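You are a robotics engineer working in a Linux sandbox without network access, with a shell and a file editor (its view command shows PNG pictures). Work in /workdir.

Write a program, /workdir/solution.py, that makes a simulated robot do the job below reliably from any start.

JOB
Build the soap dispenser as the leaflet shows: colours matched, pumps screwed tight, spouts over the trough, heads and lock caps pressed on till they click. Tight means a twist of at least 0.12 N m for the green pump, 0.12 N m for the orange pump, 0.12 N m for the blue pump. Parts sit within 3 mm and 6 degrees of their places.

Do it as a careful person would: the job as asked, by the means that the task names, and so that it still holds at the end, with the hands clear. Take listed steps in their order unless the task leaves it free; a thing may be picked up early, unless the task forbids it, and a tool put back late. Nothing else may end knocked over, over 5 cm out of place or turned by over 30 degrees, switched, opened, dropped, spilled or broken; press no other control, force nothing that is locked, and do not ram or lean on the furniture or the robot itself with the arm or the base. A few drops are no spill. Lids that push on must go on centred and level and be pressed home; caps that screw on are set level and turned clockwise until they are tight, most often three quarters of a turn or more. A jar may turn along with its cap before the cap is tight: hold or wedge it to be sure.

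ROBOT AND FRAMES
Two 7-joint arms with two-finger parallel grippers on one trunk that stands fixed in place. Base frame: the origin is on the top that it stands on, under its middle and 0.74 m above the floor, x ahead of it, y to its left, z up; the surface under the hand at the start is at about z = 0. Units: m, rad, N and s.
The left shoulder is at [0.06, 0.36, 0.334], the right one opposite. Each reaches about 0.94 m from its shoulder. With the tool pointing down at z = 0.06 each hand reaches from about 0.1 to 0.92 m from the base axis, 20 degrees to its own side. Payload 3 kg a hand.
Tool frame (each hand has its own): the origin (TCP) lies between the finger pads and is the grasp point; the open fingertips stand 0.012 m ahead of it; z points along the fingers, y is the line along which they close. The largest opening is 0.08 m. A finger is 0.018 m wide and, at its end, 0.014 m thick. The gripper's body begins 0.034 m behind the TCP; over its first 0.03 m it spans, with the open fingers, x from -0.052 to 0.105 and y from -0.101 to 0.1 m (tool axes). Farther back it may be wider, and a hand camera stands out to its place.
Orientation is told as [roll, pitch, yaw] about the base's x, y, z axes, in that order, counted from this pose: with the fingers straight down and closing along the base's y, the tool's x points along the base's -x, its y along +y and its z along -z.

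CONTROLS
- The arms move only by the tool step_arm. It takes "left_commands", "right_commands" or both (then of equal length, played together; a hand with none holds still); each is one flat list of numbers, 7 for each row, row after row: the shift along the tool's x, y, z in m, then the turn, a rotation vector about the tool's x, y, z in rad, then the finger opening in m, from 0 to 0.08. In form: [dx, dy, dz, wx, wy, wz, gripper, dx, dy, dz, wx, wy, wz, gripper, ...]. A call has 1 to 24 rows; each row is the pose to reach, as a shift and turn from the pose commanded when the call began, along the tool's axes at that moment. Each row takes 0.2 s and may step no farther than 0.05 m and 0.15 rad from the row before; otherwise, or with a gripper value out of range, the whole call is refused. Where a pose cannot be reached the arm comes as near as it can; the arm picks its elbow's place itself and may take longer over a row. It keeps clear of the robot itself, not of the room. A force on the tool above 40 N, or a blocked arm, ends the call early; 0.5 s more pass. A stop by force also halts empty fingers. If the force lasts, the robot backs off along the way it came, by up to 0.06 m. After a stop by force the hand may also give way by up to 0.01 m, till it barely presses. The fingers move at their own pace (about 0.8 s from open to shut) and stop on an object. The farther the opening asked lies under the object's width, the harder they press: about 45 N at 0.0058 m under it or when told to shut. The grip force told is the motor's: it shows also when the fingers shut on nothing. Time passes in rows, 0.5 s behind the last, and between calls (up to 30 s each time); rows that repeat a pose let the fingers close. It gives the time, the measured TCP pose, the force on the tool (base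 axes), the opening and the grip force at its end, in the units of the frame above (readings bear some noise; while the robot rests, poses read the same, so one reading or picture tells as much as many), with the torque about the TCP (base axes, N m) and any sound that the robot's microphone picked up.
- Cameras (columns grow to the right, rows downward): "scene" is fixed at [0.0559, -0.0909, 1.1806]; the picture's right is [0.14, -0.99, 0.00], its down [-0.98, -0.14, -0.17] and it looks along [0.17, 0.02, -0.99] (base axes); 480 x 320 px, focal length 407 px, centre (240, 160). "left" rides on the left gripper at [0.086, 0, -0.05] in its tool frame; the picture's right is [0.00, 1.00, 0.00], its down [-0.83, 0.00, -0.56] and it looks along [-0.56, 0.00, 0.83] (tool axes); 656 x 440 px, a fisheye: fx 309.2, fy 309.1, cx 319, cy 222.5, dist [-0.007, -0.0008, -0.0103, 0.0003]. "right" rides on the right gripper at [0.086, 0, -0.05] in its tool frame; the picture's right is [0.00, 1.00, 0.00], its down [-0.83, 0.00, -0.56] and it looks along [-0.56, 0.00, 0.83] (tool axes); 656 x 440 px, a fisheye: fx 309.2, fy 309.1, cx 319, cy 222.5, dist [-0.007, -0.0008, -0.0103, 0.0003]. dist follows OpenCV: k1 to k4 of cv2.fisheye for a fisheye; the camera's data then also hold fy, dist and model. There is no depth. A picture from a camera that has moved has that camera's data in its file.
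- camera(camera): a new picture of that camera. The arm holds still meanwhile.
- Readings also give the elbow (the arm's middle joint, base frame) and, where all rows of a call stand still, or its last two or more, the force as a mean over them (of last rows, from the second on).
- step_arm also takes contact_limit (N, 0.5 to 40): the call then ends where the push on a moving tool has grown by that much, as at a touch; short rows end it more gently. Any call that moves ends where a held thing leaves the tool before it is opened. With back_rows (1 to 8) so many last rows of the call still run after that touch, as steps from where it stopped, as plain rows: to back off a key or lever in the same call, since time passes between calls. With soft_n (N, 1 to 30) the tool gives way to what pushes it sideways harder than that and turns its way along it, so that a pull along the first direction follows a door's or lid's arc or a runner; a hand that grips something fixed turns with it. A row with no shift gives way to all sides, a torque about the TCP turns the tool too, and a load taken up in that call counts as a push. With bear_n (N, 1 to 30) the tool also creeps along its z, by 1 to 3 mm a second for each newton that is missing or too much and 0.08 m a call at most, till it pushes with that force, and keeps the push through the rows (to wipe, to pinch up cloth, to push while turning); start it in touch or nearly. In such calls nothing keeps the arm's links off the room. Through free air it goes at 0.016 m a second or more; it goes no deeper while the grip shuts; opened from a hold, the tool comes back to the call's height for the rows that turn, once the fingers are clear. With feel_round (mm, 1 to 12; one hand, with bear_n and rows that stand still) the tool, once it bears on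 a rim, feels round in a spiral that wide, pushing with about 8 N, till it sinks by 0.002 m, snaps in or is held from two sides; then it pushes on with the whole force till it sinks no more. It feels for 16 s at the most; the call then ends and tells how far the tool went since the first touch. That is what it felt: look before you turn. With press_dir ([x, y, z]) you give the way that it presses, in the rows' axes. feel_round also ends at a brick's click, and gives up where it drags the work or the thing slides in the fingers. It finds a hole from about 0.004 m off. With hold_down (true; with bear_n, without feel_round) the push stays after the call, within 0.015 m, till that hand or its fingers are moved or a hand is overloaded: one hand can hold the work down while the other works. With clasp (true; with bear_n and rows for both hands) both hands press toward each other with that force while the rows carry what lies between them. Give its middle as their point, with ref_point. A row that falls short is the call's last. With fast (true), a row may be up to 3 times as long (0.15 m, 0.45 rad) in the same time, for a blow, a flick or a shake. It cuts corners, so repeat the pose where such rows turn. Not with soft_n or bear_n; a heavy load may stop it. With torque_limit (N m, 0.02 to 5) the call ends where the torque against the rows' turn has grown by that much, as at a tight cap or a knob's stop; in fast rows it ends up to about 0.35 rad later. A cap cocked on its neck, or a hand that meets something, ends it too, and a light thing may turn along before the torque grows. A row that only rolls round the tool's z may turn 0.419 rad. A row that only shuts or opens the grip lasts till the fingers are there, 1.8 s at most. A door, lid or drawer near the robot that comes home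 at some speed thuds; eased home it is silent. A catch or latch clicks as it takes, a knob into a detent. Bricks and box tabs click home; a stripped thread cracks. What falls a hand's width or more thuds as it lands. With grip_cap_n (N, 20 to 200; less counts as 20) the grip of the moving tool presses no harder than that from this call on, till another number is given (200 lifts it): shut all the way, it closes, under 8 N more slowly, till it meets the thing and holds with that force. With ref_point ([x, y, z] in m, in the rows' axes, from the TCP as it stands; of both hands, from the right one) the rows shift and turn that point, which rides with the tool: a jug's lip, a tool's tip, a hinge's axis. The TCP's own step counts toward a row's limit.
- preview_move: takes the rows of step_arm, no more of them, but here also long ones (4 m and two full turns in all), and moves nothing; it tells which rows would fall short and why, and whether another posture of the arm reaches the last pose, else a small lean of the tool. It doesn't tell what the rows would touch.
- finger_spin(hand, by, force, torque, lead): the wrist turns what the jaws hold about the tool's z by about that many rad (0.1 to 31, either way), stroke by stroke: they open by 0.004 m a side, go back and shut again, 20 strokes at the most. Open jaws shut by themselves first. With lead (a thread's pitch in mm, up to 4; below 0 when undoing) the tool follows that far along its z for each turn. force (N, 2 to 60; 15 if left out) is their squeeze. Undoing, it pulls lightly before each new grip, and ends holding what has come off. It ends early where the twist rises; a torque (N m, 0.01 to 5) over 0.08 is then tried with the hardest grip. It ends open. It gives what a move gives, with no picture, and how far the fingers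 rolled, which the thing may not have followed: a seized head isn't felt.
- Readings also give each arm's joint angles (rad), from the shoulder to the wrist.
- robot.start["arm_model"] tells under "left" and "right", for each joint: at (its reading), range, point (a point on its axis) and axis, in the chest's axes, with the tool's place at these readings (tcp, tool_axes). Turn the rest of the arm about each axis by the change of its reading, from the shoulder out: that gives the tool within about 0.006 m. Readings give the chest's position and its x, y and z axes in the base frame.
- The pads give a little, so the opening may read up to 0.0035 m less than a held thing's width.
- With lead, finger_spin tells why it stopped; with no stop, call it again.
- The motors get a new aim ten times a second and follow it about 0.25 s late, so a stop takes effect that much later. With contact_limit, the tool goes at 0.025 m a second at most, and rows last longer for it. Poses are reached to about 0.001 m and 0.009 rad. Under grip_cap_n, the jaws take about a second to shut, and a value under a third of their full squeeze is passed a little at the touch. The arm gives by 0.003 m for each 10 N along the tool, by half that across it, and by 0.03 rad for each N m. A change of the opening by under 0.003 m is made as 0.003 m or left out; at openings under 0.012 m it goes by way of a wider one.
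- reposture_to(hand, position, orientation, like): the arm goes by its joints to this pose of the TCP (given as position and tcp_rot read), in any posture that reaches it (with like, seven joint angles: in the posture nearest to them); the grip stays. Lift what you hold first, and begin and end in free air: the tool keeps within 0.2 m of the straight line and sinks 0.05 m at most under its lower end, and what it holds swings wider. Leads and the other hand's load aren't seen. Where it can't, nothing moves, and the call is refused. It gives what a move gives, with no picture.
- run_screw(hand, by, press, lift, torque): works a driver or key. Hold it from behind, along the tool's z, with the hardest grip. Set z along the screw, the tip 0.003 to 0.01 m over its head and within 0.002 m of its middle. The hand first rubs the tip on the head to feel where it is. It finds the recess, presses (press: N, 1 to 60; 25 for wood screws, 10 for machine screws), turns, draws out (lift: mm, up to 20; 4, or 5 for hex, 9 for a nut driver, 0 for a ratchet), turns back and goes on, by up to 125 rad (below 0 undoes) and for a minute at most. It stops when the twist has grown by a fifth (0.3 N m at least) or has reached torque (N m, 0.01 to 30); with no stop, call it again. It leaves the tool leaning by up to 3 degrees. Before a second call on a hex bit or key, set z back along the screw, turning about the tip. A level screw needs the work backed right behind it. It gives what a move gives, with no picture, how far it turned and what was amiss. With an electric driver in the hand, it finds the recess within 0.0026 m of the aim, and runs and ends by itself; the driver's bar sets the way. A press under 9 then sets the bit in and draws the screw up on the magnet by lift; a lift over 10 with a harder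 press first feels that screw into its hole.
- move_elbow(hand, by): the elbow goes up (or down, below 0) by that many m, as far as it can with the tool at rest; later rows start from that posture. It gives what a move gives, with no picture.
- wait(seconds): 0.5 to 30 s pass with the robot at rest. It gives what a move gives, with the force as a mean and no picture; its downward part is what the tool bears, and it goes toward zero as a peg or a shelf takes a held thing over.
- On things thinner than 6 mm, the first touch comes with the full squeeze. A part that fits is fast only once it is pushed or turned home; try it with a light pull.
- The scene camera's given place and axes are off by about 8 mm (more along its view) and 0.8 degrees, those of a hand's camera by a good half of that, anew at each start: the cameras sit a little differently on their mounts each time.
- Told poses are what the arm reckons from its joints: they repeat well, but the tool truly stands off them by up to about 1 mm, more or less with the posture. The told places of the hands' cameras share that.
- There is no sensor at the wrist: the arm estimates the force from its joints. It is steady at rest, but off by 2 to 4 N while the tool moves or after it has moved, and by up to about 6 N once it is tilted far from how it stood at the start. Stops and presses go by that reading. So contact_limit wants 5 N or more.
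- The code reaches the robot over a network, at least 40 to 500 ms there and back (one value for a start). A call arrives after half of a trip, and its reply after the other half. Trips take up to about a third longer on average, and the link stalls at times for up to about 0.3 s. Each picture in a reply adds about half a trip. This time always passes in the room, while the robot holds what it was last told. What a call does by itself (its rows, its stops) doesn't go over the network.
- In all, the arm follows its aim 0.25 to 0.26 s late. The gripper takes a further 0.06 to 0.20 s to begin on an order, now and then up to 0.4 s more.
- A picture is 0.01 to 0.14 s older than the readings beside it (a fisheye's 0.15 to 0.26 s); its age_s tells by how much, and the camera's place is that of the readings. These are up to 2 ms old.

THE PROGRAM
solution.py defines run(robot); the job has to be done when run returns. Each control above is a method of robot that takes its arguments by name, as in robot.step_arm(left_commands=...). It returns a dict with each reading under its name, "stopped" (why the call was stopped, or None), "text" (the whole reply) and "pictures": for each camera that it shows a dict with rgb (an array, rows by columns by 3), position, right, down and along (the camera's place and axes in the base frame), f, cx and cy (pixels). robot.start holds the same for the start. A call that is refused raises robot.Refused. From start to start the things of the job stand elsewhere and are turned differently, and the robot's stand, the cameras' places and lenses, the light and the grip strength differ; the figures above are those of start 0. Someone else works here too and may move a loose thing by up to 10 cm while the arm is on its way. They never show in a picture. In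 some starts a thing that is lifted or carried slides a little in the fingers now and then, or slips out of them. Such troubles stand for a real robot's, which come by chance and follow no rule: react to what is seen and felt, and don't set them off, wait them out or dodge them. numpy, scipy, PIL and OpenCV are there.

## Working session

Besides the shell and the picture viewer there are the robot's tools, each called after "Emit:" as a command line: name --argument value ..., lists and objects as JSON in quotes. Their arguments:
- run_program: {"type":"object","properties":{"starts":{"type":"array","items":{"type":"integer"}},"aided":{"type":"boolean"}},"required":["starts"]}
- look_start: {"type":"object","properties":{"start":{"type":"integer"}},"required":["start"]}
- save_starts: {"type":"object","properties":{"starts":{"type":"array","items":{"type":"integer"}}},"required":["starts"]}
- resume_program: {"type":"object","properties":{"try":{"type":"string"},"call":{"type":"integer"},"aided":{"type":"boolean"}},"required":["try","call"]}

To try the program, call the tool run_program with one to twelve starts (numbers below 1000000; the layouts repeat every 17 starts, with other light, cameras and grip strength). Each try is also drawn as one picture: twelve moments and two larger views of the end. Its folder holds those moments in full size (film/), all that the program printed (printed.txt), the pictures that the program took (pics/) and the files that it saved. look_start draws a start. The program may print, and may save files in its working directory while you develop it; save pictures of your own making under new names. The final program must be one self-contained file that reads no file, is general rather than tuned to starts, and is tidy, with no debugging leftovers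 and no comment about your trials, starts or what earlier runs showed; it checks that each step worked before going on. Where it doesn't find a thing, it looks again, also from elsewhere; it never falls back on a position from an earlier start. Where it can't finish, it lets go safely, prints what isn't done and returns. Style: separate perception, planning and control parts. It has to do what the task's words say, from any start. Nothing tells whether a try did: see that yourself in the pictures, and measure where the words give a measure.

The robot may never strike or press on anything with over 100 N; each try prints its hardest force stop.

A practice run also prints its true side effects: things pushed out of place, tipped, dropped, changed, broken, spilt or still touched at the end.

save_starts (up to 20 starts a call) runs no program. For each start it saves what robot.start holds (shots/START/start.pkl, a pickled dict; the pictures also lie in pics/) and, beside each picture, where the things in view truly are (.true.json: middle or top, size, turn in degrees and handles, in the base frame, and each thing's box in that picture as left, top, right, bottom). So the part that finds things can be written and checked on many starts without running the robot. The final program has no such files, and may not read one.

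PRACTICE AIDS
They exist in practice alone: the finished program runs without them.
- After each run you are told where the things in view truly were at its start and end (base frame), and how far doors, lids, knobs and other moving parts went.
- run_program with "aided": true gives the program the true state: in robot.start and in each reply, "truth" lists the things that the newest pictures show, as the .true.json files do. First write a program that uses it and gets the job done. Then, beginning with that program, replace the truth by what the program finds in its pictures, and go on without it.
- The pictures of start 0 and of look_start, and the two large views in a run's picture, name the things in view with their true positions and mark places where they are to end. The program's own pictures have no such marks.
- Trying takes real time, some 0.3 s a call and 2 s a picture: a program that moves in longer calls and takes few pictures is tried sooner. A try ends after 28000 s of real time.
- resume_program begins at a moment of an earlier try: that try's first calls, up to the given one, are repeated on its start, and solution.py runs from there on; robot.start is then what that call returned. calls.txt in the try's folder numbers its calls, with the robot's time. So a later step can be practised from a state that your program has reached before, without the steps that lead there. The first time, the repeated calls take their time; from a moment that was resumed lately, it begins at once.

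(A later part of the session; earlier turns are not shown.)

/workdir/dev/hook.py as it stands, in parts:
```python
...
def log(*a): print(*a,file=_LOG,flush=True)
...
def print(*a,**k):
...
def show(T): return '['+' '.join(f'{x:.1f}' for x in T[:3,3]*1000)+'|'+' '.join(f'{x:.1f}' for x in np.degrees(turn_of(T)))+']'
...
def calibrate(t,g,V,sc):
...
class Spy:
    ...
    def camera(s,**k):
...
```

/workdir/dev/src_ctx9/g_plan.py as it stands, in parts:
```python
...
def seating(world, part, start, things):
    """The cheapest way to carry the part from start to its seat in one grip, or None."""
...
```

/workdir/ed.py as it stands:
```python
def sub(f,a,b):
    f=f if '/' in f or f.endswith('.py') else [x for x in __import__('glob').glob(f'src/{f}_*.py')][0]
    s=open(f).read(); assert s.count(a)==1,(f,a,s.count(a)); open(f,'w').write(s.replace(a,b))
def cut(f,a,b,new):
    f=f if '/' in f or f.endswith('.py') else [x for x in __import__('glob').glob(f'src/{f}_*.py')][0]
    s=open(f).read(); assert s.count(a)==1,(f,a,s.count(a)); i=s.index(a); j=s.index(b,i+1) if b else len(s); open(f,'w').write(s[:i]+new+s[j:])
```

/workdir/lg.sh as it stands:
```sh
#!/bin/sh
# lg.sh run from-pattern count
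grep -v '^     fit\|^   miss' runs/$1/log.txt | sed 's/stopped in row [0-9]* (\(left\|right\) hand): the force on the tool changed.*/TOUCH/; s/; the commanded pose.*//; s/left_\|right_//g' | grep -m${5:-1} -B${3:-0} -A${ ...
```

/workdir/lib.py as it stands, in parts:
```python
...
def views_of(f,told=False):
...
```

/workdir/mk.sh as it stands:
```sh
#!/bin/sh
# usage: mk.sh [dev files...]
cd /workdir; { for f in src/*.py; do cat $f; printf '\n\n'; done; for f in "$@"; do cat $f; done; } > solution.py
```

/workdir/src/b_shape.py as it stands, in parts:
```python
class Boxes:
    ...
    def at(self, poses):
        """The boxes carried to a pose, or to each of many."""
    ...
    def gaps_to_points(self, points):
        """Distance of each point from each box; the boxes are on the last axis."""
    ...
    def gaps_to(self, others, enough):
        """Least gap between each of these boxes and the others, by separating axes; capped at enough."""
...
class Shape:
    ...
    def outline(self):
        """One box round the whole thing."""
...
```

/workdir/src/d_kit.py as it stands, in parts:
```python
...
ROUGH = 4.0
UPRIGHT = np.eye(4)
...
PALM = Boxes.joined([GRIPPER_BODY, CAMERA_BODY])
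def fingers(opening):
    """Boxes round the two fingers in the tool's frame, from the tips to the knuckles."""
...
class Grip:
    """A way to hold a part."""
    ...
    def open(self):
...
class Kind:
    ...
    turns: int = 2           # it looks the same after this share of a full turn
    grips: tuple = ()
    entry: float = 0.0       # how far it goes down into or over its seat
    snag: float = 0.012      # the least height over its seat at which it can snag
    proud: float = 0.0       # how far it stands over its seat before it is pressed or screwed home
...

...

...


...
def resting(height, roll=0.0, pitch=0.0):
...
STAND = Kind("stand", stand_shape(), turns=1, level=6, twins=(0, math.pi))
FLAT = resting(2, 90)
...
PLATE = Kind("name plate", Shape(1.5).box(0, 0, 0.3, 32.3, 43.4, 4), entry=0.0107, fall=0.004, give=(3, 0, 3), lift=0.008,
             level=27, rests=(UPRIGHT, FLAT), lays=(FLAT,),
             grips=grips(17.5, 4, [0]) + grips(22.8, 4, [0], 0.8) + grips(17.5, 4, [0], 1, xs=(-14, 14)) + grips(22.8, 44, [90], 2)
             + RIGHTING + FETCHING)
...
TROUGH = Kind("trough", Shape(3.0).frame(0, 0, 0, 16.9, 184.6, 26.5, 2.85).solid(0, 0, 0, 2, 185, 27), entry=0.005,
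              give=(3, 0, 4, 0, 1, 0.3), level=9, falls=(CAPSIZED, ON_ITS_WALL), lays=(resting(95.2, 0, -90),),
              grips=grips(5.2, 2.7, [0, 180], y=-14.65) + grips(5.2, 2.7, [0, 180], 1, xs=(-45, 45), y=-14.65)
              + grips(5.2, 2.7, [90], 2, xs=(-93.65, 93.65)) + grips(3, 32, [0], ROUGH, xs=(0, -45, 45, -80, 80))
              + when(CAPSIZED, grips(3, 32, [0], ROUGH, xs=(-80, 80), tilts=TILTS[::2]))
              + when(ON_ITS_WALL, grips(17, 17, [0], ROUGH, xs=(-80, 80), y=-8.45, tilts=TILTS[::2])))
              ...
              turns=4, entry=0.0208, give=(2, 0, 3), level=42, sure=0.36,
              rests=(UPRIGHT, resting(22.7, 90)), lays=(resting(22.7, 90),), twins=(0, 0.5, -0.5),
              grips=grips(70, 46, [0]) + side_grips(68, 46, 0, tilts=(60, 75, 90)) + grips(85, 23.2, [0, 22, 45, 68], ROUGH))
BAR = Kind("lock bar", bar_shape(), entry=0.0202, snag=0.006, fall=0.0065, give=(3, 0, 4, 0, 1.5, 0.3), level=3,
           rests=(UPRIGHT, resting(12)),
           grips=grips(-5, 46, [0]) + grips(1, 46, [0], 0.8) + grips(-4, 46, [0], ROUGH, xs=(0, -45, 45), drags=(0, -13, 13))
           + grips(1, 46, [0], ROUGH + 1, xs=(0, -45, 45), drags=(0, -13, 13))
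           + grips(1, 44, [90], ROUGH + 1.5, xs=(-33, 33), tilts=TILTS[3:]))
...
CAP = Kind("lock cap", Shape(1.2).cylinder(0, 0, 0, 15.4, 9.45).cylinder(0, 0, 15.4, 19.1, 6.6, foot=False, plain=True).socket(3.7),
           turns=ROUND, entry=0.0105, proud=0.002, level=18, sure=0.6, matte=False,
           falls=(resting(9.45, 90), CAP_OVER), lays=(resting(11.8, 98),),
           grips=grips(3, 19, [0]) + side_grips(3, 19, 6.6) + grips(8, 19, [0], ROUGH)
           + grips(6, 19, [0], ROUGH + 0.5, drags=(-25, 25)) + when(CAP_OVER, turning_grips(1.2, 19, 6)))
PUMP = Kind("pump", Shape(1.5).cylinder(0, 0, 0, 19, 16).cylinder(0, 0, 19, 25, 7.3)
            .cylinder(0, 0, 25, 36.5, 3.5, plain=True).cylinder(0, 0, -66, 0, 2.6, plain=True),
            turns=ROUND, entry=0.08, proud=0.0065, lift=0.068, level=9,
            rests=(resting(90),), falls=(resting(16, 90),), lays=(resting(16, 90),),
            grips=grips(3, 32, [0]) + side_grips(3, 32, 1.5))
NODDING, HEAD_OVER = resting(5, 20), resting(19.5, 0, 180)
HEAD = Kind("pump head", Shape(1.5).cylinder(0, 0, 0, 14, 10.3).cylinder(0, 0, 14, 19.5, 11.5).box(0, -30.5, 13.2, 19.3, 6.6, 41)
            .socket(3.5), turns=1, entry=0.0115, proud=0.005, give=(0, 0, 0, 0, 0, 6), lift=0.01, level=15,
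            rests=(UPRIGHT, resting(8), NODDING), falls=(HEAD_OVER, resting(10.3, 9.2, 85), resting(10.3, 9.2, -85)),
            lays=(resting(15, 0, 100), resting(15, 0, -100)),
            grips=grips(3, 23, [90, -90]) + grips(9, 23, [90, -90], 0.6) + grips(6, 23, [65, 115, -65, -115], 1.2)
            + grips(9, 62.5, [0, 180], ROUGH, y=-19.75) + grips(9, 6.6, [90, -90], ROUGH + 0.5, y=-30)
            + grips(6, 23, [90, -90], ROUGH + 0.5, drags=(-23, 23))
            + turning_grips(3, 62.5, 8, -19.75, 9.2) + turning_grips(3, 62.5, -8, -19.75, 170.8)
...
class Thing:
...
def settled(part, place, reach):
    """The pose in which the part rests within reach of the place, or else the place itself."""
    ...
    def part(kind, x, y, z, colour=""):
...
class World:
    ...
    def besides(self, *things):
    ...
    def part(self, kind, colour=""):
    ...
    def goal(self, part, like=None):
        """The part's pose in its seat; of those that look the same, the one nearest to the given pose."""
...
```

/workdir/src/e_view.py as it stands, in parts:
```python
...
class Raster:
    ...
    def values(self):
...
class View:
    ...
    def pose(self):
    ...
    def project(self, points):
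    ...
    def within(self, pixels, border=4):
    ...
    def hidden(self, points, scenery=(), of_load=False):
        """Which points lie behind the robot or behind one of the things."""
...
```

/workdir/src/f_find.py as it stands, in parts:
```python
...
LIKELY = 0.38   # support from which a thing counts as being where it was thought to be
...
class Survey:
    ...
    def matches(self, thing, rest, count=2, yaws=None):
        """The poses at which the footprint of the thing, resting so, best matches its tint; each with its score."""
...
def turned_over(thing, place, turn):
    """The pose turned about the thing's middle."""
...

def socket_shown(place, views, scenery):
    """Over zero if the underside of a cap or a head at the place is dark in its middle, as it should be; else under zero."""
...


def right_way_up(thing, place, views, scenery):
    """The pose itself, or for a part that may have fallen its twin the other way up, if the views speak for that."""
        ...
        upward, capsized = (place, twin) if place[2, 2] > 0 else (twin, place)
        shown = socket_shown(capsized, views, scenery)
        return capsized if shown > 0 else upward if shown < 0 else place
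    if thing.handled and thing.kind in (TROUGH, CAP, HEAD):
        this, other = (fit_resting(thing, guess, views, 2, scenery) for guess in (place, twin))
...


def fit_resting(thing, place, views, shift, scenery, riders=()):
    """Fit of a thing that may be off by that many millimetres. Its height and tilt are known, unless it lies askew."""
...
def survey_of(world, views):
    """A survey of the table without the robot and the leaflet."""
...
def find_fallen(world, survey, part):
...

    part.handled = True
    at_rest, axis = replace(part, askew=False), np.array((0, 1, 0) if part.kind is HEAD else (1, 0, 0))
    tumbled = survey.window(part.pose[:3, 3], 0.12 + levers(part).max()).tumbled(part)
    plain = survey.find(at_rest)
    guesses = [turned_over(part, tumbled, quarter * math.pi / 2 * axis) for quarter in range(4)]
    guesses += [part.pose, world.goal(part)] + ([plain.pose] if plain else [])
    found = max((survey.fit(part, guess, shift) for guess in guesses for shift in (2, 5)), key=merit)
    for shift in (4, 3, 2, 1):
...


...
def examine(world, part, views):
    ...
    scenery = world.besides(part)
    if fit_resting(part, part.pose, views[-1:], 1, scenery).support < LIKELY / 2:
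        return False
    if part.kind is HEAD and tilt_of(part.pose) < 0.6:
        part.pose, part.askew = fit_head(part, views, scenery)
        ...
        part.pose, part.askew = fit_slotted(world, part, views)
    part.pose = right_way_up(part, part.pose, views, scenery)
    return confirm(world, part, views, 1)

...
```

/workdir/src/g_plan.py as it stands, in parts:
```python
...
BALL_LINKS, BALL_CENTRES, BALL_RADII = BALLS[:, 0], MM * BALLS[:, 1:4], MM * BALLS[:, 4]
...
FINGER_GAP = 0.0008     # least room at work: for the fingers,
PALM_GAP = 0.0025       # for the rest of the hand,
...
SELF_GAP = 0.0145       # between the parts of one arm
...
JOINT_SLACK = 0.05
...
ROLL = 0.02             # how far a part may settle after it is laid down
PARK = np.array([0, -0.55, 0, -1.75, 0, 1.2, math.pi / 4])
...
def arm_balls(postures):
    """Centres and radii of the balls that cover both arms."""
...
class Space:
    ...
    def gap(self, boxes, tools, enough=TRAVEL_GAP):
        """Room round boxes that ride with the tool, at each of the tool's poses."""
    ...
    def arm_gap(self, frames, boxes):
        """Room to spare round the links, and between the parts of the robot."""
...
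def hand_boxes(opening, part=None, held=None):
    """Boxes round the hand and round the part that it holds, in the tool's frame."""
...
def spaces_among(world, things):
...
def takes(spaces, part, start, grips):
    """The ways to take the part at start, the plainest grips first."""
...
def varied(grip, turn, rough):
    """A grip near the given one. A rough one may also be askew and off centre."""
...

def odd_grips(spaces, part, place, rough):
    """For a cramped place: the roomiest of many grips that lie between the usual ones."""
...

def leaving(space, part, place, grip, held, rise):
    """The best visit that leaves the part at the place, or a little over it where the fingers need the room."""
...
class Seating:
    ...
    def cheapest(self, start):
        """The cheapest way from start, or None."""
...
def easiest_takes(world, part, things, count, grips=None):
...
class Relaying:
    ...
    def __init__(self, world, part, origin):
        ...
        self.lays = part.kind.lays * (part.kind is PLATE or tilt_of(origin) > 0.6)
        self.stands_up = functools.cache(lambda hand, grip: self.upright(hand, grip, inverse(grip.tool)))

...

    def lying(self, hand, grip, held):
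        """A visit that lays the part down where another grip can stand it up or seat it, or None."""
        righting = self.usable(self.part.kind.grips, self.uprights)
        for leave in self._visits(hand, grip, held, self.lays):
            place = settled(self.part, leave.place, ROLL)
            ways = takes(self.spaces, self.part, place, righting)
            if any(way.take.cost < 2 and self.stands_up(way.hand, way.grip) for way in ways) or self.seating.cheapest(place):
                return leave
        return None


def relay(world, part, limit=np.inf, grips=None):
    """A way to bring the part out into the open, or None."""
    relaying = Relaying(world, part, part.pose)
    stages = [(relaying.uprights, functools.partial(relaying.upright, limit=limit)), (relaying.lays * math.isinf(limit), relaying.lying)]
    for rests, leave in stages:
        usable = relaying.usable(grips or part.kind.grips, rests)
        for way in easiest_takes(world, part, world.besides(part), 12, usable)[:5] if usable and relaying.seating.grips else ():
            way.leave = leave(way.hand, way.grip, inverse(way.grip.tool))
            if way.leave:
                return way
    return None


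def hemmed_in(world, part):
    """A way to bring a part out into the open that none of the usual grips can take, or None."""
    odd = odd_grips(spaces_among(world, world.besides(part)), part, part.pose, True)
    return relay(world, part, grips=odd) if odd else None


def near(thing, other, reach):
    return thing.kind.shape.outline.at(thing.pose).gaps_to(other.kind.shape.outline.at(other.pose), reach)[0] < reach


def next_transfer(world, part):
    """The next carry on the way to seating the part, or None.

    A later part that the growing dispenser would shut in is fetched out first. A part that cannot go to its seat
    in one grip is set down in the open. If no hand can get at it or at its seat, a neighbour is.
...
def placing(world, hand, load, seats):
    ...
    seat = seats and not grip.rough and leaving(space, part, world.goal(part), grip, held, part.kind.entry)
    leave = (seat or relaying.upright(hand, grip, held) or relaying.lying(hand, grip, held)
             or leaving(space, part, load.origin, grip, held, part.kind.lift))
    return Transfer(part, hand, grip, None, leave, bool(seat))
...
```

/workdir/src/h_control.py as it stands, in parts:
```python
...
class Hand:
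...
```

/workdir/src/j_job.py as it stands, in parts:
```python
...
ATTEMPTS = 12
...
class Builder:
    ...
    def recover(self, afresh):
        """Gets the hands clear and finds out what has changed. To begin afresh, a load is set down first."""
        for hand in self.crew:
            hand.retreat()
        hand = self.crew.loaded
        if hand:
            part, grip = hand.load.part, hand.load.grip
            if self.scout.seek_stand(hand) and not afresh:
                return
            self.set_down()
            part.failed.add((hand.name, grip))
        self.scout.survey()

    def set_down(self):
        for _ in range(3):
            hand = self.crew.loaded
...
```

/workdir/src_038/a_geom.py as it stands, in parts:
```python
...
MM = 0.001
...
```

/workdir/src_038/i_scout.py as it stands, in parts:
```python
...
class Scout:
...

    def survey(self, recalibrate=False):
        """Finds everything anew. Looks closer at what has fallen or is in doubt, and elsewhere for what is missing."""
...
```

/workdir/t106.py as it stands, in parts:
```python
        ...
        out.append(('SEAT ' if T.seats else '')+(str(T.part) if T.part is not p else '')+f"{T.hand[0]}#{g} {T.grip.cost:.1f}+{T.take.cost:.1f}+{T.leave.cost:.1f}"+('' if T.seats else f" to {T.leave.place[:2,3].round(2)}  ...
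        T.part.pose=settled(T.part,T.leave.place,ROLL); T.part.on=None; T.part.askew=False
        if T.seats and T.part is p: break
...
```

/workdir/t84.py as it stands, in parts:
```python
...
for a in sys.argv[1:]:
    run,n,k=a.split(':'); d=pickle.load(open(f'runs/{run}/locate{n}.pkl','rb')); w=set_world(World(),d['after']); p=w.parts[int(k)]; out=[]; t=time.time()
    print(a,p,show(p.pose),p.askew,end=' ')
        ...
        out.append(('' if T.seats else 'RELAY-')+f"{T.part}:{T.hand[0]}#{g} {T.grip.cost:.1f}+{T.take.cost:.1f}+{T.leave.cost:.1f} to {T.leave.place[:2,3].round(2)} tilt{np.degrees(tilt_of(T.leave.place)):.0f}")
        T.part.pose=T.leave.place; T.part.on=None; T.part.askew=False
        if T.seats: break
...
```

```bash
cd /workdir && python3 - <<'E'
from ed import *
cut('f','def socket_shown(','def right_way_up(','''def socket_shade(place, views, scenery):
    """How bright the underside of a cap or a head at the place is in its middle, against the ring round it. Near views count more."""
    ring = MM * np.array([(math.cos(angle), math.sin(angle), 0) for angle in np.linspace(0, 6, 16)])
    shades, weights = [0.8], [1.0]
    for view in views:
        eye, inner, outer = apply(inverse(place), view.pose[:3, 3]), apply(place, 1.5 * ring), apply(place, 5 * ring)
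        if unit(eye)[2] < -0.5 and view.within(view.project(outer)).all() and not view.hidden(outer, scenery).any():
            middle, around = (np.median(view.image.at(view.project(points)).sum(1)) for points in (inner, outer))
            shades.append(middle / around)
            weights.append(1 / (eye @ eye))
    return np.average(shades, weights=weights)


''')
sub('f','''        shown = socket_shown(capsized, views, scenery)
        return capsized if shown > 0 else upward if shown < 0 else place
''','''        shade = socket_shade(capsized, views, scenery)
        return capsized if shade < 0.72 else upward if shade > 0.9 else place
''')
sub('f','''    part.pose = right_way_up(part, part.pose, views, scenery)
''','''    if part.kind is not CAP:    # from close by, its top mirrors the dark hand
        part.pose = right_way_up(part, part.pose, views, scenery)
''')
sub('f','''    at_rest, axis = replace(part, askew=False), np.array((0, 1, 0) if part.kind is HEAD else (1, 0, 0))
''','''    at_rest, axes = replace(part, askew=False), np.eye(3)[{HEAD: [1], PLATE: [0, 1]}.get(part.kind, [0])]
''')
sub('f','''    guesses = [turned_over(part, tumbled, quarter * math.pi / 2 * axis) for quarter in range(4)]
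    guesses += [part.pose, world.goal(part)] + ([plain.pose] if plain else [])
''','''    guesses = [turned_over(part, tumbled, quarters * math.pi / 2 * axis) for quarters in (1, 2, 3) for axis in axes]
    guesses += [tumbled, part.pose, world.goal(part)] + ([plain.pose] if plain else [])
''')
sub('d','''    grips: tuple = ()
''','''    grips: tuple = ()
    pinches: tuple = ()      # opposite faces: the axis between them, their distance, the box of the points midway (mm)
''')
sub('d','''             level=27, rests=(UPRIGHT, FLAT), lays=(FLAT,),
''','''             level=27, rests=(UPRIGHT, FLAT), falls=(resting(21.7, 0, 90),), lays=(FLAT,),
             pinches=((1, 4, (-17, 0, 5), (17, 0, 28)), (0, 44, (0, 0, 5), (0, 0, 28)), (2, 32, (-17, 0, 16.3), (17, 0, 16.3))),
''')
sub('d','''lays=(resting(95.2, 0, -90),),
''','''lays=(resting(95.2, 0, -90),),
              pinches=((1, 32, (-88, 0, 4), (88, 0, 13)), (1, 2.7, (-80, -14.65, 8), (80, -14.65, 12)),
                       (2, 17, (-88, -14.65, 8.45), (88, -11, 8.45))),
''')
sub('d','''twins=(0, 0.5, -0.5),
''','''twins=(0, 0.5, -0.5),
              pinches=((1, 46, (-12, 0, 10), (12, 0, 72)), (1, 23.2, (0, 0, 88), (0, 0, 98))),
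''')
sub('d','''           rests=(UPRIGHT, resting(12)),
''','''           rests=(UPRIGHT, resting(12)),
           pinches=((1, 46, (-110, 0, 3), (110, 0, 4)), (2, 6, (25, -15, 3.3), (41, 15, 3.3)), (2, 6, (86, -15, 3.3), (102, 15, 3.3))),
''')
sub('d','''lays=(resting(11.8, 98),),
''','''lays=(resting(11.8, 98),),
           pinches=((1, 19, (0, 0, 4), (0, 0, 12)), (2, 19.1, (-2, 0, 9.55), (2, 0, 9.55))),
''')
sub('d','''falls=(resting(16, 90),), lays=(resting(16, 90),),
''','''falls=(resting(16.3, 84),), lays=(resting(16.3, 84),),
            pinches=((1, 32, (0, 0, 4), (0, 0, 15)), (2, 19, (11, 0, 9.5), (13, 0, 9.5)), (1, 7, (0, 0, 29), (0, 0, 33)),
                     (1, 5.2, (0, 0, -55), (0, 0, -36))),
''')
sub('d','''            lays=(resting(15, 0, 100), resting(15, 0, -100)),
''','''            lays=(resting(15, 0, 100), resting(15, 0, -100)),
            pinches=((0, 23, (0, 0, 4), (0, 0, 16)), (1, 62.5, (0, -19.75, 16), (0, -19.75, 17)), (0, 6.6, (0, -45, 16), (0, -20, 17)),
                     (2, 19.5, (-4, -4, 9.75), (4, 4, 9.75)), (2, 6, (0, -42, 16.2), (0, -22, 16.2))),
''')
cut('g','def odd_grips(','def leaving(','''def room_for(space, tools, opening):
    """Room to spare round the hand at each of the tool's poses; that round the fingers counts more."""
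    feet = arm_balls({hand: PARK for hand in HANDS})[np.tile(BALL_LINKS == 0, 2)]
    return np.minimum.reduce([(PALM.at(tools).gaps_to_points(feet[:, :3]).min(-1) - feet[:, 3]).min(-1) - SELF_GAP,
                              space.gap(PALM, tools) - PALM_GAP, 4 * (space.gap(fingers(opening), tools) - FINGER_GAP)])


def odd_grips(spaces, part, place, rough):
    """For a cramped place: the roomiest of many grips that lie between the usual ones."""
    fitting, rated = [], []
    for usual in part.kind.grips if rough else part.kind.fine_grips:
        odd = [varied(usual, turn, rough) for turn in part.kind.symmetries * (240 // part.kind.turns)]
        tools = np.array([place @ grip.landing for grip in odd])
        rooms = room_for(spaces[HANDS[0]], tools, usual.open)
        fitting += [(rooms[index], odd[index], tools[index]) for index in np.flatnonzero(rooms > 0)[:40]]
    for index, space in itertools.product(RANDOM.permutation(len(fitting))[:400], spaces.values()):
        room, grip, tool = fitting[index]
        postures = space.arm.postures(tool, 40)
        postures = postures[space.arm.slack(postures) > JOINT_SLACK]
        if len(postures):
            rated.append((min(room, space.arm_gap(space.arm.frames(postures), PALM).max()), grip))
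    return list(dict.fromkeys(grip for room, grip in sorted(rated, key=lambda option: -option[0]) if room > 0))[:30]


def free_grips(space, part, count=4000):
    """Grips from any side, on any two opposite faces, that have room where the part lies. Central and deep ones cost less."""
    hull, middle, found = part.kind.shape.hull, part.kind.shape.outline.poses[0][:3, 3], []
    for axis, width, low, high in part.kind.pinches:
        points, backs = MM * RANDOM.uniform(low, high, (count, 3)), RANDOM.uniform(0, 8 * MM, count)
        across = pose(turn=((0, 0, math.pi / 2), (0, 0, 0), (math.pi / 2, 0, 0))[axis])
        tools = np.array([pose(point) @ across @ planar(yaw=math.pi * (index % 2)) @ pose(turn=(0, angle, 0)) @ planar(z=-back)
                          for index, (point, back, angle) in enumerate(zip(points, backs, RANDOM.uniform(0, 2 * math.pi, count)))])
        turned = np.array(part.kind.symmetries)[RANDOM.integers(part.kind.turns, size=count)] @ tools
        grip = Grip(None, width * MM, ROUGH)
        rooms = np.minimum(room_for(space, part.pose @ turned, grip.open),
                           hand_boxes(grip.width + 2 * MM).at(tools).gaps_to(hull, 0.01).min(-1) * 20)
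        costs = ROUGH + 20 * np.linalg.norm(points - middle, axis=1) + 100 * backs + 150 * np.maximum(0.008 - rooms, 0)
        found += [replace(grip, tool=tools[index], cost=costs[index]) for index in np.flatnonzero(rooms > 0)[:150]]
    return found


''')
cut('g','    def lying(self','def near(','''    def lying(self, hand, grip, held):
        """A visit that lays the part down where another grip can stand it up or seat it, or None."""
        righting = self.usable(self.part.kind.grips, self.uprights)
        for leave in self._visits(hand, grip, held, self.lays):
            place = settled(self.part, leave.place, ROLL)
            ways = takes(self.spaces, self.part, place, righting)
            if any(way.take.cost < 2 and self.stands_up(way.hand, way.grip) for way in ways) or self.seating.cheapest(place):
                return leave
        return None

    def anyhow(self, hand, grip, held):
        """A visit that leaves the part in the open in any way, a different one each time; or None."""
        leaves = list(itertools.islice(self._visits(hand, grip, held, self.any_rests), 6))
        return leaves[RANDOM.integers(len(leaves))] if leaves else None


def relay(world, part, limit=np.inf, grips=None, anyhow=False):
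    """A way to bring the part out into the open, or None."""
    relaying = Relaying(world, part, part.pose)
    stages = [(relaying.uprights, functools.partial(relaying.upright, limit=limit)),
              (relaying.lays * math.isinf(limit), relaying.lying), (relaying.any_rests * anyhow, relaying.anyhow)]
    for rests, leave in stages:
        usable = relaying.usable(grips or part.kind.grips, rests)
        for way in easiest_takes(world, part, world.besides(part), 12, usable)[:5] if usable and relaying.seating.grips else ():
            way.leave = leave(way.hand, way.grip, inverse(way.grip.tool))
            if way.leave:
                return way
    return None


def hemmed_in(world, part):
    """A way to bring a part out into the open that none of the usual grips can take, or None."""
    spaces = spaces_among(world, world.besides(part))
    grips = odd_grips(spaces, part, part.pose, True) + (free_grips(spaces[HANDS[0]], part) if part.handled else [])
    return relay(world, part, grips=grips, anyhow=part.handled) if grips else None


''')
sub('g','''        self.stands_up = functools''','''        self.any_rests = (*self.uprights, *part.kind.lays, *part.kind.falls)
        self.stands_up = functools''')
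sub('g','''relaying.lying(hand, grip, held)
             or leaving(space, part, load.origin, grip, held, part.kind.lift))''','''relaying.lying(hand, grip, held)
             or leaving(space, part, load.origin, grip, held, part.kind.lift) or relaying.anyhow(hand, grip, held))''')
sub('t84.py',"out=[]; t=time.time()","out=[]; t=time.time(); p.handled=True")
sub('t84.py',"T.part.pose=T.leave.place;","T.part.pose=settled(T.part,T.leave.place,ROLL);")
E
grep -n "def gaps_to" -A22 src/b_shape.py | head -60; python3 t84.py 039_start75:6:6 039_start77:5:0 039_start78:4:11
```

```text
39:    def gaps_to_points(self, points):
40-        """Distance of each point from each box; the boxes are on the last axis."""
41-        local = (points[..., None, :, :] - self.poses[..., None, :3, 3]) @ self.poses[..., :3, :3]
42-        return np.linalg.norm(np.maximum(np.abs(local) - self.halves[..., None, :], 0), axis=-1).swapaxes(-1, -2)
43-
44:    def gaps_to(self, others, enough):
45-        """Least gap between each of these boxes and the others, by separating axes; capped at enough."""
46-        mine = Boxes(self.poses.reshape(-1, 4, 4), self.halves.reshape(-1, 3))
47-        (low, high), (other_low, other_high) = mine.bounds(), others.bounds()
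48-        near = np.flatnonzero(np.all((other_low < high.max(0) + enough) & (other_high > low.min(0) - enough), 1))
49-        i, j = np.nonzero(np.all((other_low[near] < high[:, None] + enough)
50-                                 & (other_high[near] > low[:, None] - enough), 2))
51-        a, b = mine[i], others[near[j]]
52-        axes_a, axes_b = a.poses[:, :3, :3], b.poses[:, :3, :3]
53-        crossed = np.cross(axes_a[..., None], axes_b[:, :, None], axis=1).reshape(-1, 3, 9)
54-        axes = unit(np.concatenate([axes_a, axes_b, crossed], 2).swapaxes(1, 2))
55-        apart = (np.abs(axes @ (b.poses[:, :3, 3:] - a.poses[:, :3, 3:]))
56-                 - np.abs(axes @ axes_a) @ a.halves[..., None] - np.abs(axes @ axes_b) @ b.halves[..., None])[..., 0]
57-        gaps = np.full(len(low), enough, float)
58-        np.minimum.at(gaps, i, np.where(np.linalg.norm(axes, axis=2) > 0.5, apart, -1).max(1, initial=-1))
59-        return gaps.reshape(self.poses.shape[:-2])
60-
61-    def depths(self, eye, rays):
62-        """How far each ray runs from the eye to the first box, and whether it comes in through a top face."""
63-        axes = self.poses[:, :3, :3]
64-        start = np.einsum("bij,bi->bj", axes, eye - self.poses[:, :3, 3])[:, :, None]
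65-        pace = 1 / (axes.swapaxes(1, 2) @ rays.T + 1e-12)
66-        middle, half = -start * pace, self.halves[:, :, None] * np.abs(pace)
039_start75:6:6 blue bottle [ 524.72 -647.21   22.7 ] yaw -134.68 tilt 90.00 False RELAY-blue bottle:r#-1 4.1+0.2+0.1 to [ 0.42 -0.67] tilt90 | blue bottle:r#6 0.9+1.6+1.9 to [ 0.32 -0.12] tilt0 5
039_start77:5:0 green name plate [319.95 279.73  32.27] yaw 86.20 tilt 91.17 True RELAY-green name plate:r#-1 4.3+0.3+0.2 to [ 0.54 -0.16] tilt90 | green name plate:r#34 2.2+0.7+1.1 to [0.32 0.29] tilt0 16
039_start78:4:11 orange pump [ 404.57 -143.43   16.  ] yaw -172.13 tilt 90.00 False RELAY-blue pump head:l#9 0.0+0.8+0.7 to [0.38 0.13] tilt0 | RELAY-orange pump:r#-1 6.1+0.3+0.1 to [ 0.58 -0.51] tilt84 | orange pump:r#8 1.2+0.7+0.2 to [ 0.34 -0.13] tilt0 16
```

```bash
cd /workdir && head -14 runs/039_start76/log.txt | cut -c1-220; echo; W=160 ./lg.sh 039_start79 'fingers missed' 8 8 1; echo; W=160 ./lg.sh 039_start75 'fingers missed' 8 6 1;  echo; W=160 ./lg.sh 039_start80 'something is in the way' 12 16 1
```

```text
inject {'part': 3, 'swings': 2}
cal 8 0.82 [-1.6 0.4 -1.2|0.1 0.2 0.0]
cal 8 0.61 [-2.4 5.3 -12.3|1.1 -0.7 0.4]
cal 8 0.62 [-2.5 6.6 -11.9|1.4 -0.6 0.3]
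cal 8 0.63 [-2.4 4.5 -13.5|1.0 -0.6 0.6]
!! the right camera stays as it was told
locate 1 14 doubt ['stand', 'green pump', 'orange pump', 'blue pump', 'head board', 'green pump head', 'orange pump head', 'lock cap'] moved ['stand[287.7 -265.0 0.0|-0.0 -0.0 -96.2]']
adjust 0.77 [-0.5 0.5 -0.3|0.0 0.3 -0.2] [0.6 3.1 -9.3|0.7 -0.3 0.1]
locate 2 14 doubt ['lock cap'] moved ['pump rack[394.9 -567.9 0.0|0.0 0.0 94.7]', 'lock bar[455.1 -261.8 12.0|0.0 0.0 88.9]', 'orange pump[389.1 -498.2 90.0|0.0 0.0 0.0]']
locate 3 15 doubt [] moved ['lock cap[391.8 -360.0 0.0|0.0 0.0 0.0]']
== t=338.1 cpu=84 take green name plate left grip#0 0.0+0.2+0.3 
     fit v64 plate holder 3.0 [-0.1 0.5 0.4|0.0 0.0 0.2] 0.99/109
     fit v64 plate holder 1.0 [-0.0 0.0 0.3|0.0 0.0 0.0] 0.99/110
     fit v64 green name plate 3.0 [-0.0 -0.0 -0.1|0.0 0.0 0.4] 0.91/108

       stand True T[-0.0, 0.1, 0.5] yaw0.1 tilt0/0
     t=1031.5 z=114.7 F=[ 0.8 -1.1  1.1] Tz=0.01 w=0.0179  TOUCH
   touch [0.1 -0.1 1.5|-0.0 -0.1 -0.1] short=0
     t=1034.7 z=113.3 F=[-8.6  1.1 23. ] Tz=0.02 w=0.0179 snap 
   seated [-0.2 -0.1 0.1|-0.1 -0.2 -0.2] fast=True
== t=1041.0 cpu=201 take lock cap left grip#0 0.0+0.1+0.1 
       lock cap True T[135.5, 167.9, 98.3] yaw0.0 tilt0/0
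       lock cap True T[135.5, 167.9, 98.3] yaw0.0 tilt0/0
!! lock cap: the fingers missed it
== t=1056.7 recover False
locate 5 14 doubt [] moved ['lock cap[229.5 -24.0 0.0|0.0 0.0 0.0]']
   recovered t=1114.4 cpu=213
== t=1114.4 cpu=214 take lock cap left grip#1 0.3+0.1+0.1 
       lock cap True T[132.6, 93.8, 98.3] yaw0.0 tilt0/0
       lock cap True T[132.7, 94.3, 98.3] yaw0.0 tilt0/0
   took True w=0.0177
   hand v152 before T[-203.9, 112.4, -55.9] yaw0.0 tilt0/0 after T[-203.9, 112.4, -55.9] yaw0.0 tilt0/0 d=[0.0 0.0 0.0|-0.0 -0.0 0.0]

   touch [0.1 -0.4 3.8|-0.2 0.0 0.0] short=0.004
   seated [0.1 -0.4 3.8|-0.2 0.0 0.0] fast=False
       stand True T[-0.1, 0.0, 0.5] yaw0.2 tilt0/0
   inseat v60 blue name plate [0.3 -0.1 -0.1|1.3 0.7 -0.0] T[0.1, -0.3, -0.1] yaw0.2 tilt0/1
== t=439.6 cpu=97 take trough left grip#56 2.3+0.7+0.6 
       trough True T[-1.0, -2.0, 0.5] yaw-0.4 tilt0/0
   ** v62 drip trough [0.117 0.024 0.009] -> [ 0.158 -0.037  0.009] yaw 75.0->75.0 tilt 0
       trough True T[-49.7, -57.1, 0.5] yaw-0.4 tilt0/0
!! trough: the fingers missed it
== t=469.2 recover False
locate 3 14 doubt [] moved ['trough[157.2 -36.7 0.0|0.0 0.0 74.7]']
   recovered t=531.0 cpu=104
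== t=531.0 cpu=108 take trough left grip#36 1.0+1.0+0.2 
       trough True T[-0.4, -0.7, 0.5] yaw0.2 tilt0/0
       trough True T[-0.3, -0.7, 0.5] yaw0.2 tilt0/0

   hand v86 before T[-0.9, -0.8, 0.1] yaw0.1 tilt0/0 after T[-0.9, -0.8, -0.0] yaw0.1 tilt0/0 d=[-0.1 -0.0 0.1|-0.0 -0.0 -0.0]
       stand True T[1.2, 0.8, 0.5] yaw0.3 tilt0/0
     t=717.3 z=94.9 F=[-1.8 -1.1  3.9] Tz=0.00 w=0.0454  TOUCH
   touch [-0.8 -0.7 -0.3|-0.1 0.0 0.2] short=0
   seated [-0.8 -0.7 -0.3|-0.1 0.0 0.2] fast=False
       stand True T[-0.6, 0.5, 0.5] yaw0.2 tilt0/0
   inseat v89 blue bottle [-0.4 -0.5 0.3|0.0 -0.2 0.1] T[0.8, 0.4, -0.5] yaw0.0 tilt0/0
== t=734.5 cpu=180 take lock bar left grip#9 0.8+0.3+0.1 
       lock bar True T[0.2, -0.3, 0.0] yaw-0.2 tilt0/0
   ** v91 lock bar [0.58  0.29  0.003] -> [0.625 0.264 0.003] yaw -45.0->-45.0 tilt 0
       lock bar True T[50.5, 13.0, 0.0] yaw-0.2 tilt0/0
     t=760.8 z=18.2 F=[-2.1  0.   3.8] Tz=-0.13 w=0.056  TOUCH
!! lock bar: something is in the way
== t=760.8 recover False
locate 3 14 doubt [] moved ['lock bar[626.0 263.6 0.0|0.0 0.0 134.9]']
   recovered t=819.5 cpu=189
== t=819.5 cpu=197 take lock bar left grip#11 1.1+0.4+0.1 
       lock bar True T[-0.2, -0.0, 0.0] yaw0.0 tilt0/0
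       lock bar True T[-0.2, -0.0, 0.0] yaw0.0 tilt0/0
     t=855.5 z=13.7 F=[-1.2  0.9  3.4] Tz=-0.12 w=0.056  TOUCH
     t=856.5 z=14.0 F=[-1.5  0.9  1.9] Tz=-0.27 w=0.0477  stopped in row 1 (left hand): the force on the tool passed its limit at 40 N (the readings are from af
   took True w=0.0451
   hand v108 before T[-0.2, 0.1, -0.7] yaw0.2 tilt0/0 after T[-0.4, 0.1, -0.1] yaw0.3 tilt0/0 d=[0.2 0.0 -0.6|-0.0 -0.2 -0.1]
!! lock bar: the stand is not where it was
== t=867.2 recover True
   seek True [278.4 -239.5 0.0|0.0 0.0 -85.3] T[-0.4, 1.6, 0.5] yaw0.3 tilt0/0
   hand v113 before T[-0.6, -0.1, -0.4] yaw0.0 tilt0/0 after T[-0.6, -0.1, -0.3] yaw-0.1 tilt0/0 d=[0.0 0.0 -0.1|-0.0 -0.0 0.1]
   hand v114 before T[-0.3, -0.5, -0.5] yaw-0.1 tilt0/0 after T[-0.2, -0.5, -0.6] yaw-0.1 tilt0/0 d=[-0.1 -0.0 0.0|0.0 0.0 -0.0]
     t=898.4 z=14.9 F=[-3.1  0.2  1.7] Tz=-0.04 w=0.0451  TOUCH
```

```bash
cd /workdir && grep -n "fit v62 \|fit v61 " runs/039_start75/log.txt | cut -c1-150; grep -n "fit v91 \|fit v90 " runs/039_start80/log.txt | cut -c1-150; cat lg.sh; cat > t116.py <<'E'
# support of the single-view test in examine, by whether the part had moved
import re,glob,collections
S=collections.defaultdict(list)
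for f in sorted(glob.glob('runs/03[7-9]_*/log.txt')):
    L=open(f).read().split('\n')
    for i,l in enumerate(L):
        m=re.match(r'== t=.* take (.*?) (left|right)',l)
        if not m: continue
        name=m[1]; vs=[]; first={}; res=[]
        for l2 in L[i+1:]:
            if l2.startswith('==') or 'took' in l2: break
            m2=re.match(r'\s+fit v(\d+) '+name+r' (\d\.\d) \[.*\] ([\d.]+)/(\d+)',l2)
            if m2: first.setdefault(int(m2[1]),[]).append((float(m2[3]),int(m2[4])))
            m3=re.match(r'\s+'+name+r' (True|False) T\[(.*?)\]',l2)
            if m3: res.append(max(abs(float(x)) for x in m3[2].split(',')))
        if len(first)>=2 and 'cap' not in name:
            ks=sorted(first); a=first[ks[-2]][-1]; b=first[ks[-1]][0]
            moved=len(res)<2 or res[-1]>15
            S[name.split()[-1],moved].append((b[0],b[1],a[0]))
for k,v in sorted(S.items()): print(k,len(v),sorted(v)[:5] if not k[1] else sorted(v))
E
python3 t116.py
```

```text
124:     fit v61 trough 3.0 [0.7 1.0 -0.5|0.0 0.0 0.2] 0.97/290
125:     fit v61 trough 1.0 [0.0 0.0 -0.5|0.0 0.0 -0.0] 0.97/290
128:     fit v62 trough 1.0 [0.5 2.3 0.9|0.0 0.0 -0.8] 0.22/290
129:     fit v62 trough 1.0 [-0.0 -0.0 -0.4|0.0 0.0 -0.0] 0.63/580
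229:     fit v90 lock bar 3.0 [-0.1 0.1 0.0|0.0 0.0 0.0] 0.98/275
230:     fit v90 lock bar 1.0 [0.0 0.0 0.0|0.0 0.0 0.0] 0.98/275
233:     fit v91 lock bar 1.0 [2.2 0.2 0.5|0.0 0.0 0.9] 0.34/264
234:     fit v91 lock bar 1.0 [-0.0 -0.0 0.0|0.0 0.0 0.0] 0.67/537
#!/bin/sh
# lg.sh run from-pattern count
grep -v '^     fit\|^   miss' runs/$1/log.txt | sed 's/stopped in row [0-9]* (\(left\|right\) hand): the force on the tool changed.*/TOUCH/; s/; the commanded pose.*//; s/left_\|right_//g' | grep -m${5:-1} -B${3:-0} -A${4:-20} -- "$2" | cut -c1-${W:-200}
('bar', False) 56 [(0.76, 398, 0.85), (0.86, 269, 0.82), (0.87, 329, 0.96), (0.93, 271, 0.94), (0.93, 329, 0.97)]
('bar', True) 3 [(0.09, 266, 1.0), (0.09, 268, 0.97), (0.34, 264, 0.98)]
('bottle', False) 76 [(0.4, 268, 0.65), (0.46, 194, 0.52), (0.47, 277, 0.4), (0.48, 278, 0.52), (0.49, 268, 0.8)]
('head', False) 72 [(0.37, 151, 0.78), (0.42, 203, 0.69), (0.47, 158, 0.45), (0.49, 161, 0.5), (0.49, 193, 0.61)]
('head', True) 1 [(0.0, 181, 0.63)]
('plate', False) 140 [(0.4, 96, 0.43), (0.41, 102, 0.81), (0.51, 64, 0.98), (0.56, 72, 0.8), (0.56, 106, 0.83)]
('pump', False) 57 [(0.39, 184, 0.39), (0.45, 175, 0.48), (0.58, 177, 0.59), (0.65, 191, 0.64), (0.66, 120, 0.65)]
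('trough', False) 34 [(0.62, 279, 0.99), (0.63, 235, 0.98), (0.65, 233, 0.98), (0.65, 248, 0.99), (0.66, 230, 0.9)]
('trough', True) 2 [(0.15, 239, 0.98), (0.22, 290, 0.97)]
```

```bash
cd /workdir && python3 - <<'E'
from ed import *
sub('f','''    if fit_resting(part, part.pose, views[-1:], 1, scenery).support < LIKELY / 2:
        return False
''','''    before, now = (fit_resting(part, part.pose, [view], 1, scenery).support for view in views[-2:])
    if now < max(LIKELY / 2, 0.42 * before):
        return False
''')
cut('i','''        for hand in self.crew:
            for _ in range(3):''','    def survey(','''        for hand in self.crew:
            best = 0.5
            for _ in range(3):
                for _, place in survey_of(world, views).matches(world.stand, np.eye(4), 1):
                    around = self.views_of(place[:3, 3] + (0, 0, 0.02), (0.27, 0.35), 8, [hand])
                    trials = [calibrate(world.stand, place @ planar(yaw=twin), around, [world.leaflet])
                              for twin in STAND.twins if around]
                    best, hand.camera.mount = max([(best, hand.camera.mount), *trials], key=lambda trial: trial[0])
                if best > 0.65:
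                    break
                views = self.overview()

''')
E
cat > dev/drop.py <<'E'

# ---- practice only: open the fingers now and then in mid carry
DROP={}; ATTEMPTS=5
_run=run
def run(robot):
    rng=np.random.default_rng(int(sum(int(p['rgb'].sum()) for p in robot.start['pictures'].values())))
    for group in DROP_GROUPS: DROP[int(rng.choice(group))]=int(rng.integers(0,3))
    log('inject',DROP); _run(robot)
def _due(s):
    k=s.load and s.world.parts.index(s.load.part)
    return k if s.load and k in DROP else None
_sw=Hand.swing
def _sw2(s,posture,split=True):
    k=_due(s)
    if k is not None:
        DROP[k]-=1
        if DROP[k]<0:
            del DROP[k]; log(f'   INJECT {s.load.part} {show(s.load.part.pose)}')
            s.robot.step_arm(**{f'{s.name}_commands':[0,0,0,0,0,0,0.08]*3}); s.play([s.aim]*6)
    _sw(s,posture,split)
Hand.swing=_sw2
_aim=Builder.aim
def _aim2(s,hand,way,closely):
    if _due(hand) is not None: DROP[_due(hand)]=0; hand.swing(hand.posture)
    return _aim(s,hand,way,closely)
Builder.aim=_aim2
def _build(self):
    self.scout.calibrate(self.scout.learn_room()); self.scout.survey(recalibrate=True); trouble=None
    for part in self.world.parts:
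        if part.kind in GOES_ON and not self.world.part(GOES_ON[part.kind],part.colour).done: continue
        if part.kind in (CAP,PUMP) and not self.world.part(BAR).done: continue
        for attempt in range(ATTEMPTS):
            try:
                if trouble: self.recover(afresh=attempt%2==0)
                trouble=None; self.install(part); break
            except Trouble as t: trouble=t; print(f'{part}: {t}')
Builder.build=_build
DROP_GROUPS=[[0,1,2],[3,7],[4,5,6],[8,9],[10,11,12],[13,14,15]]
E
./mk.sh dev/hook.py dev/drop.py
```

```text
(no output)
```

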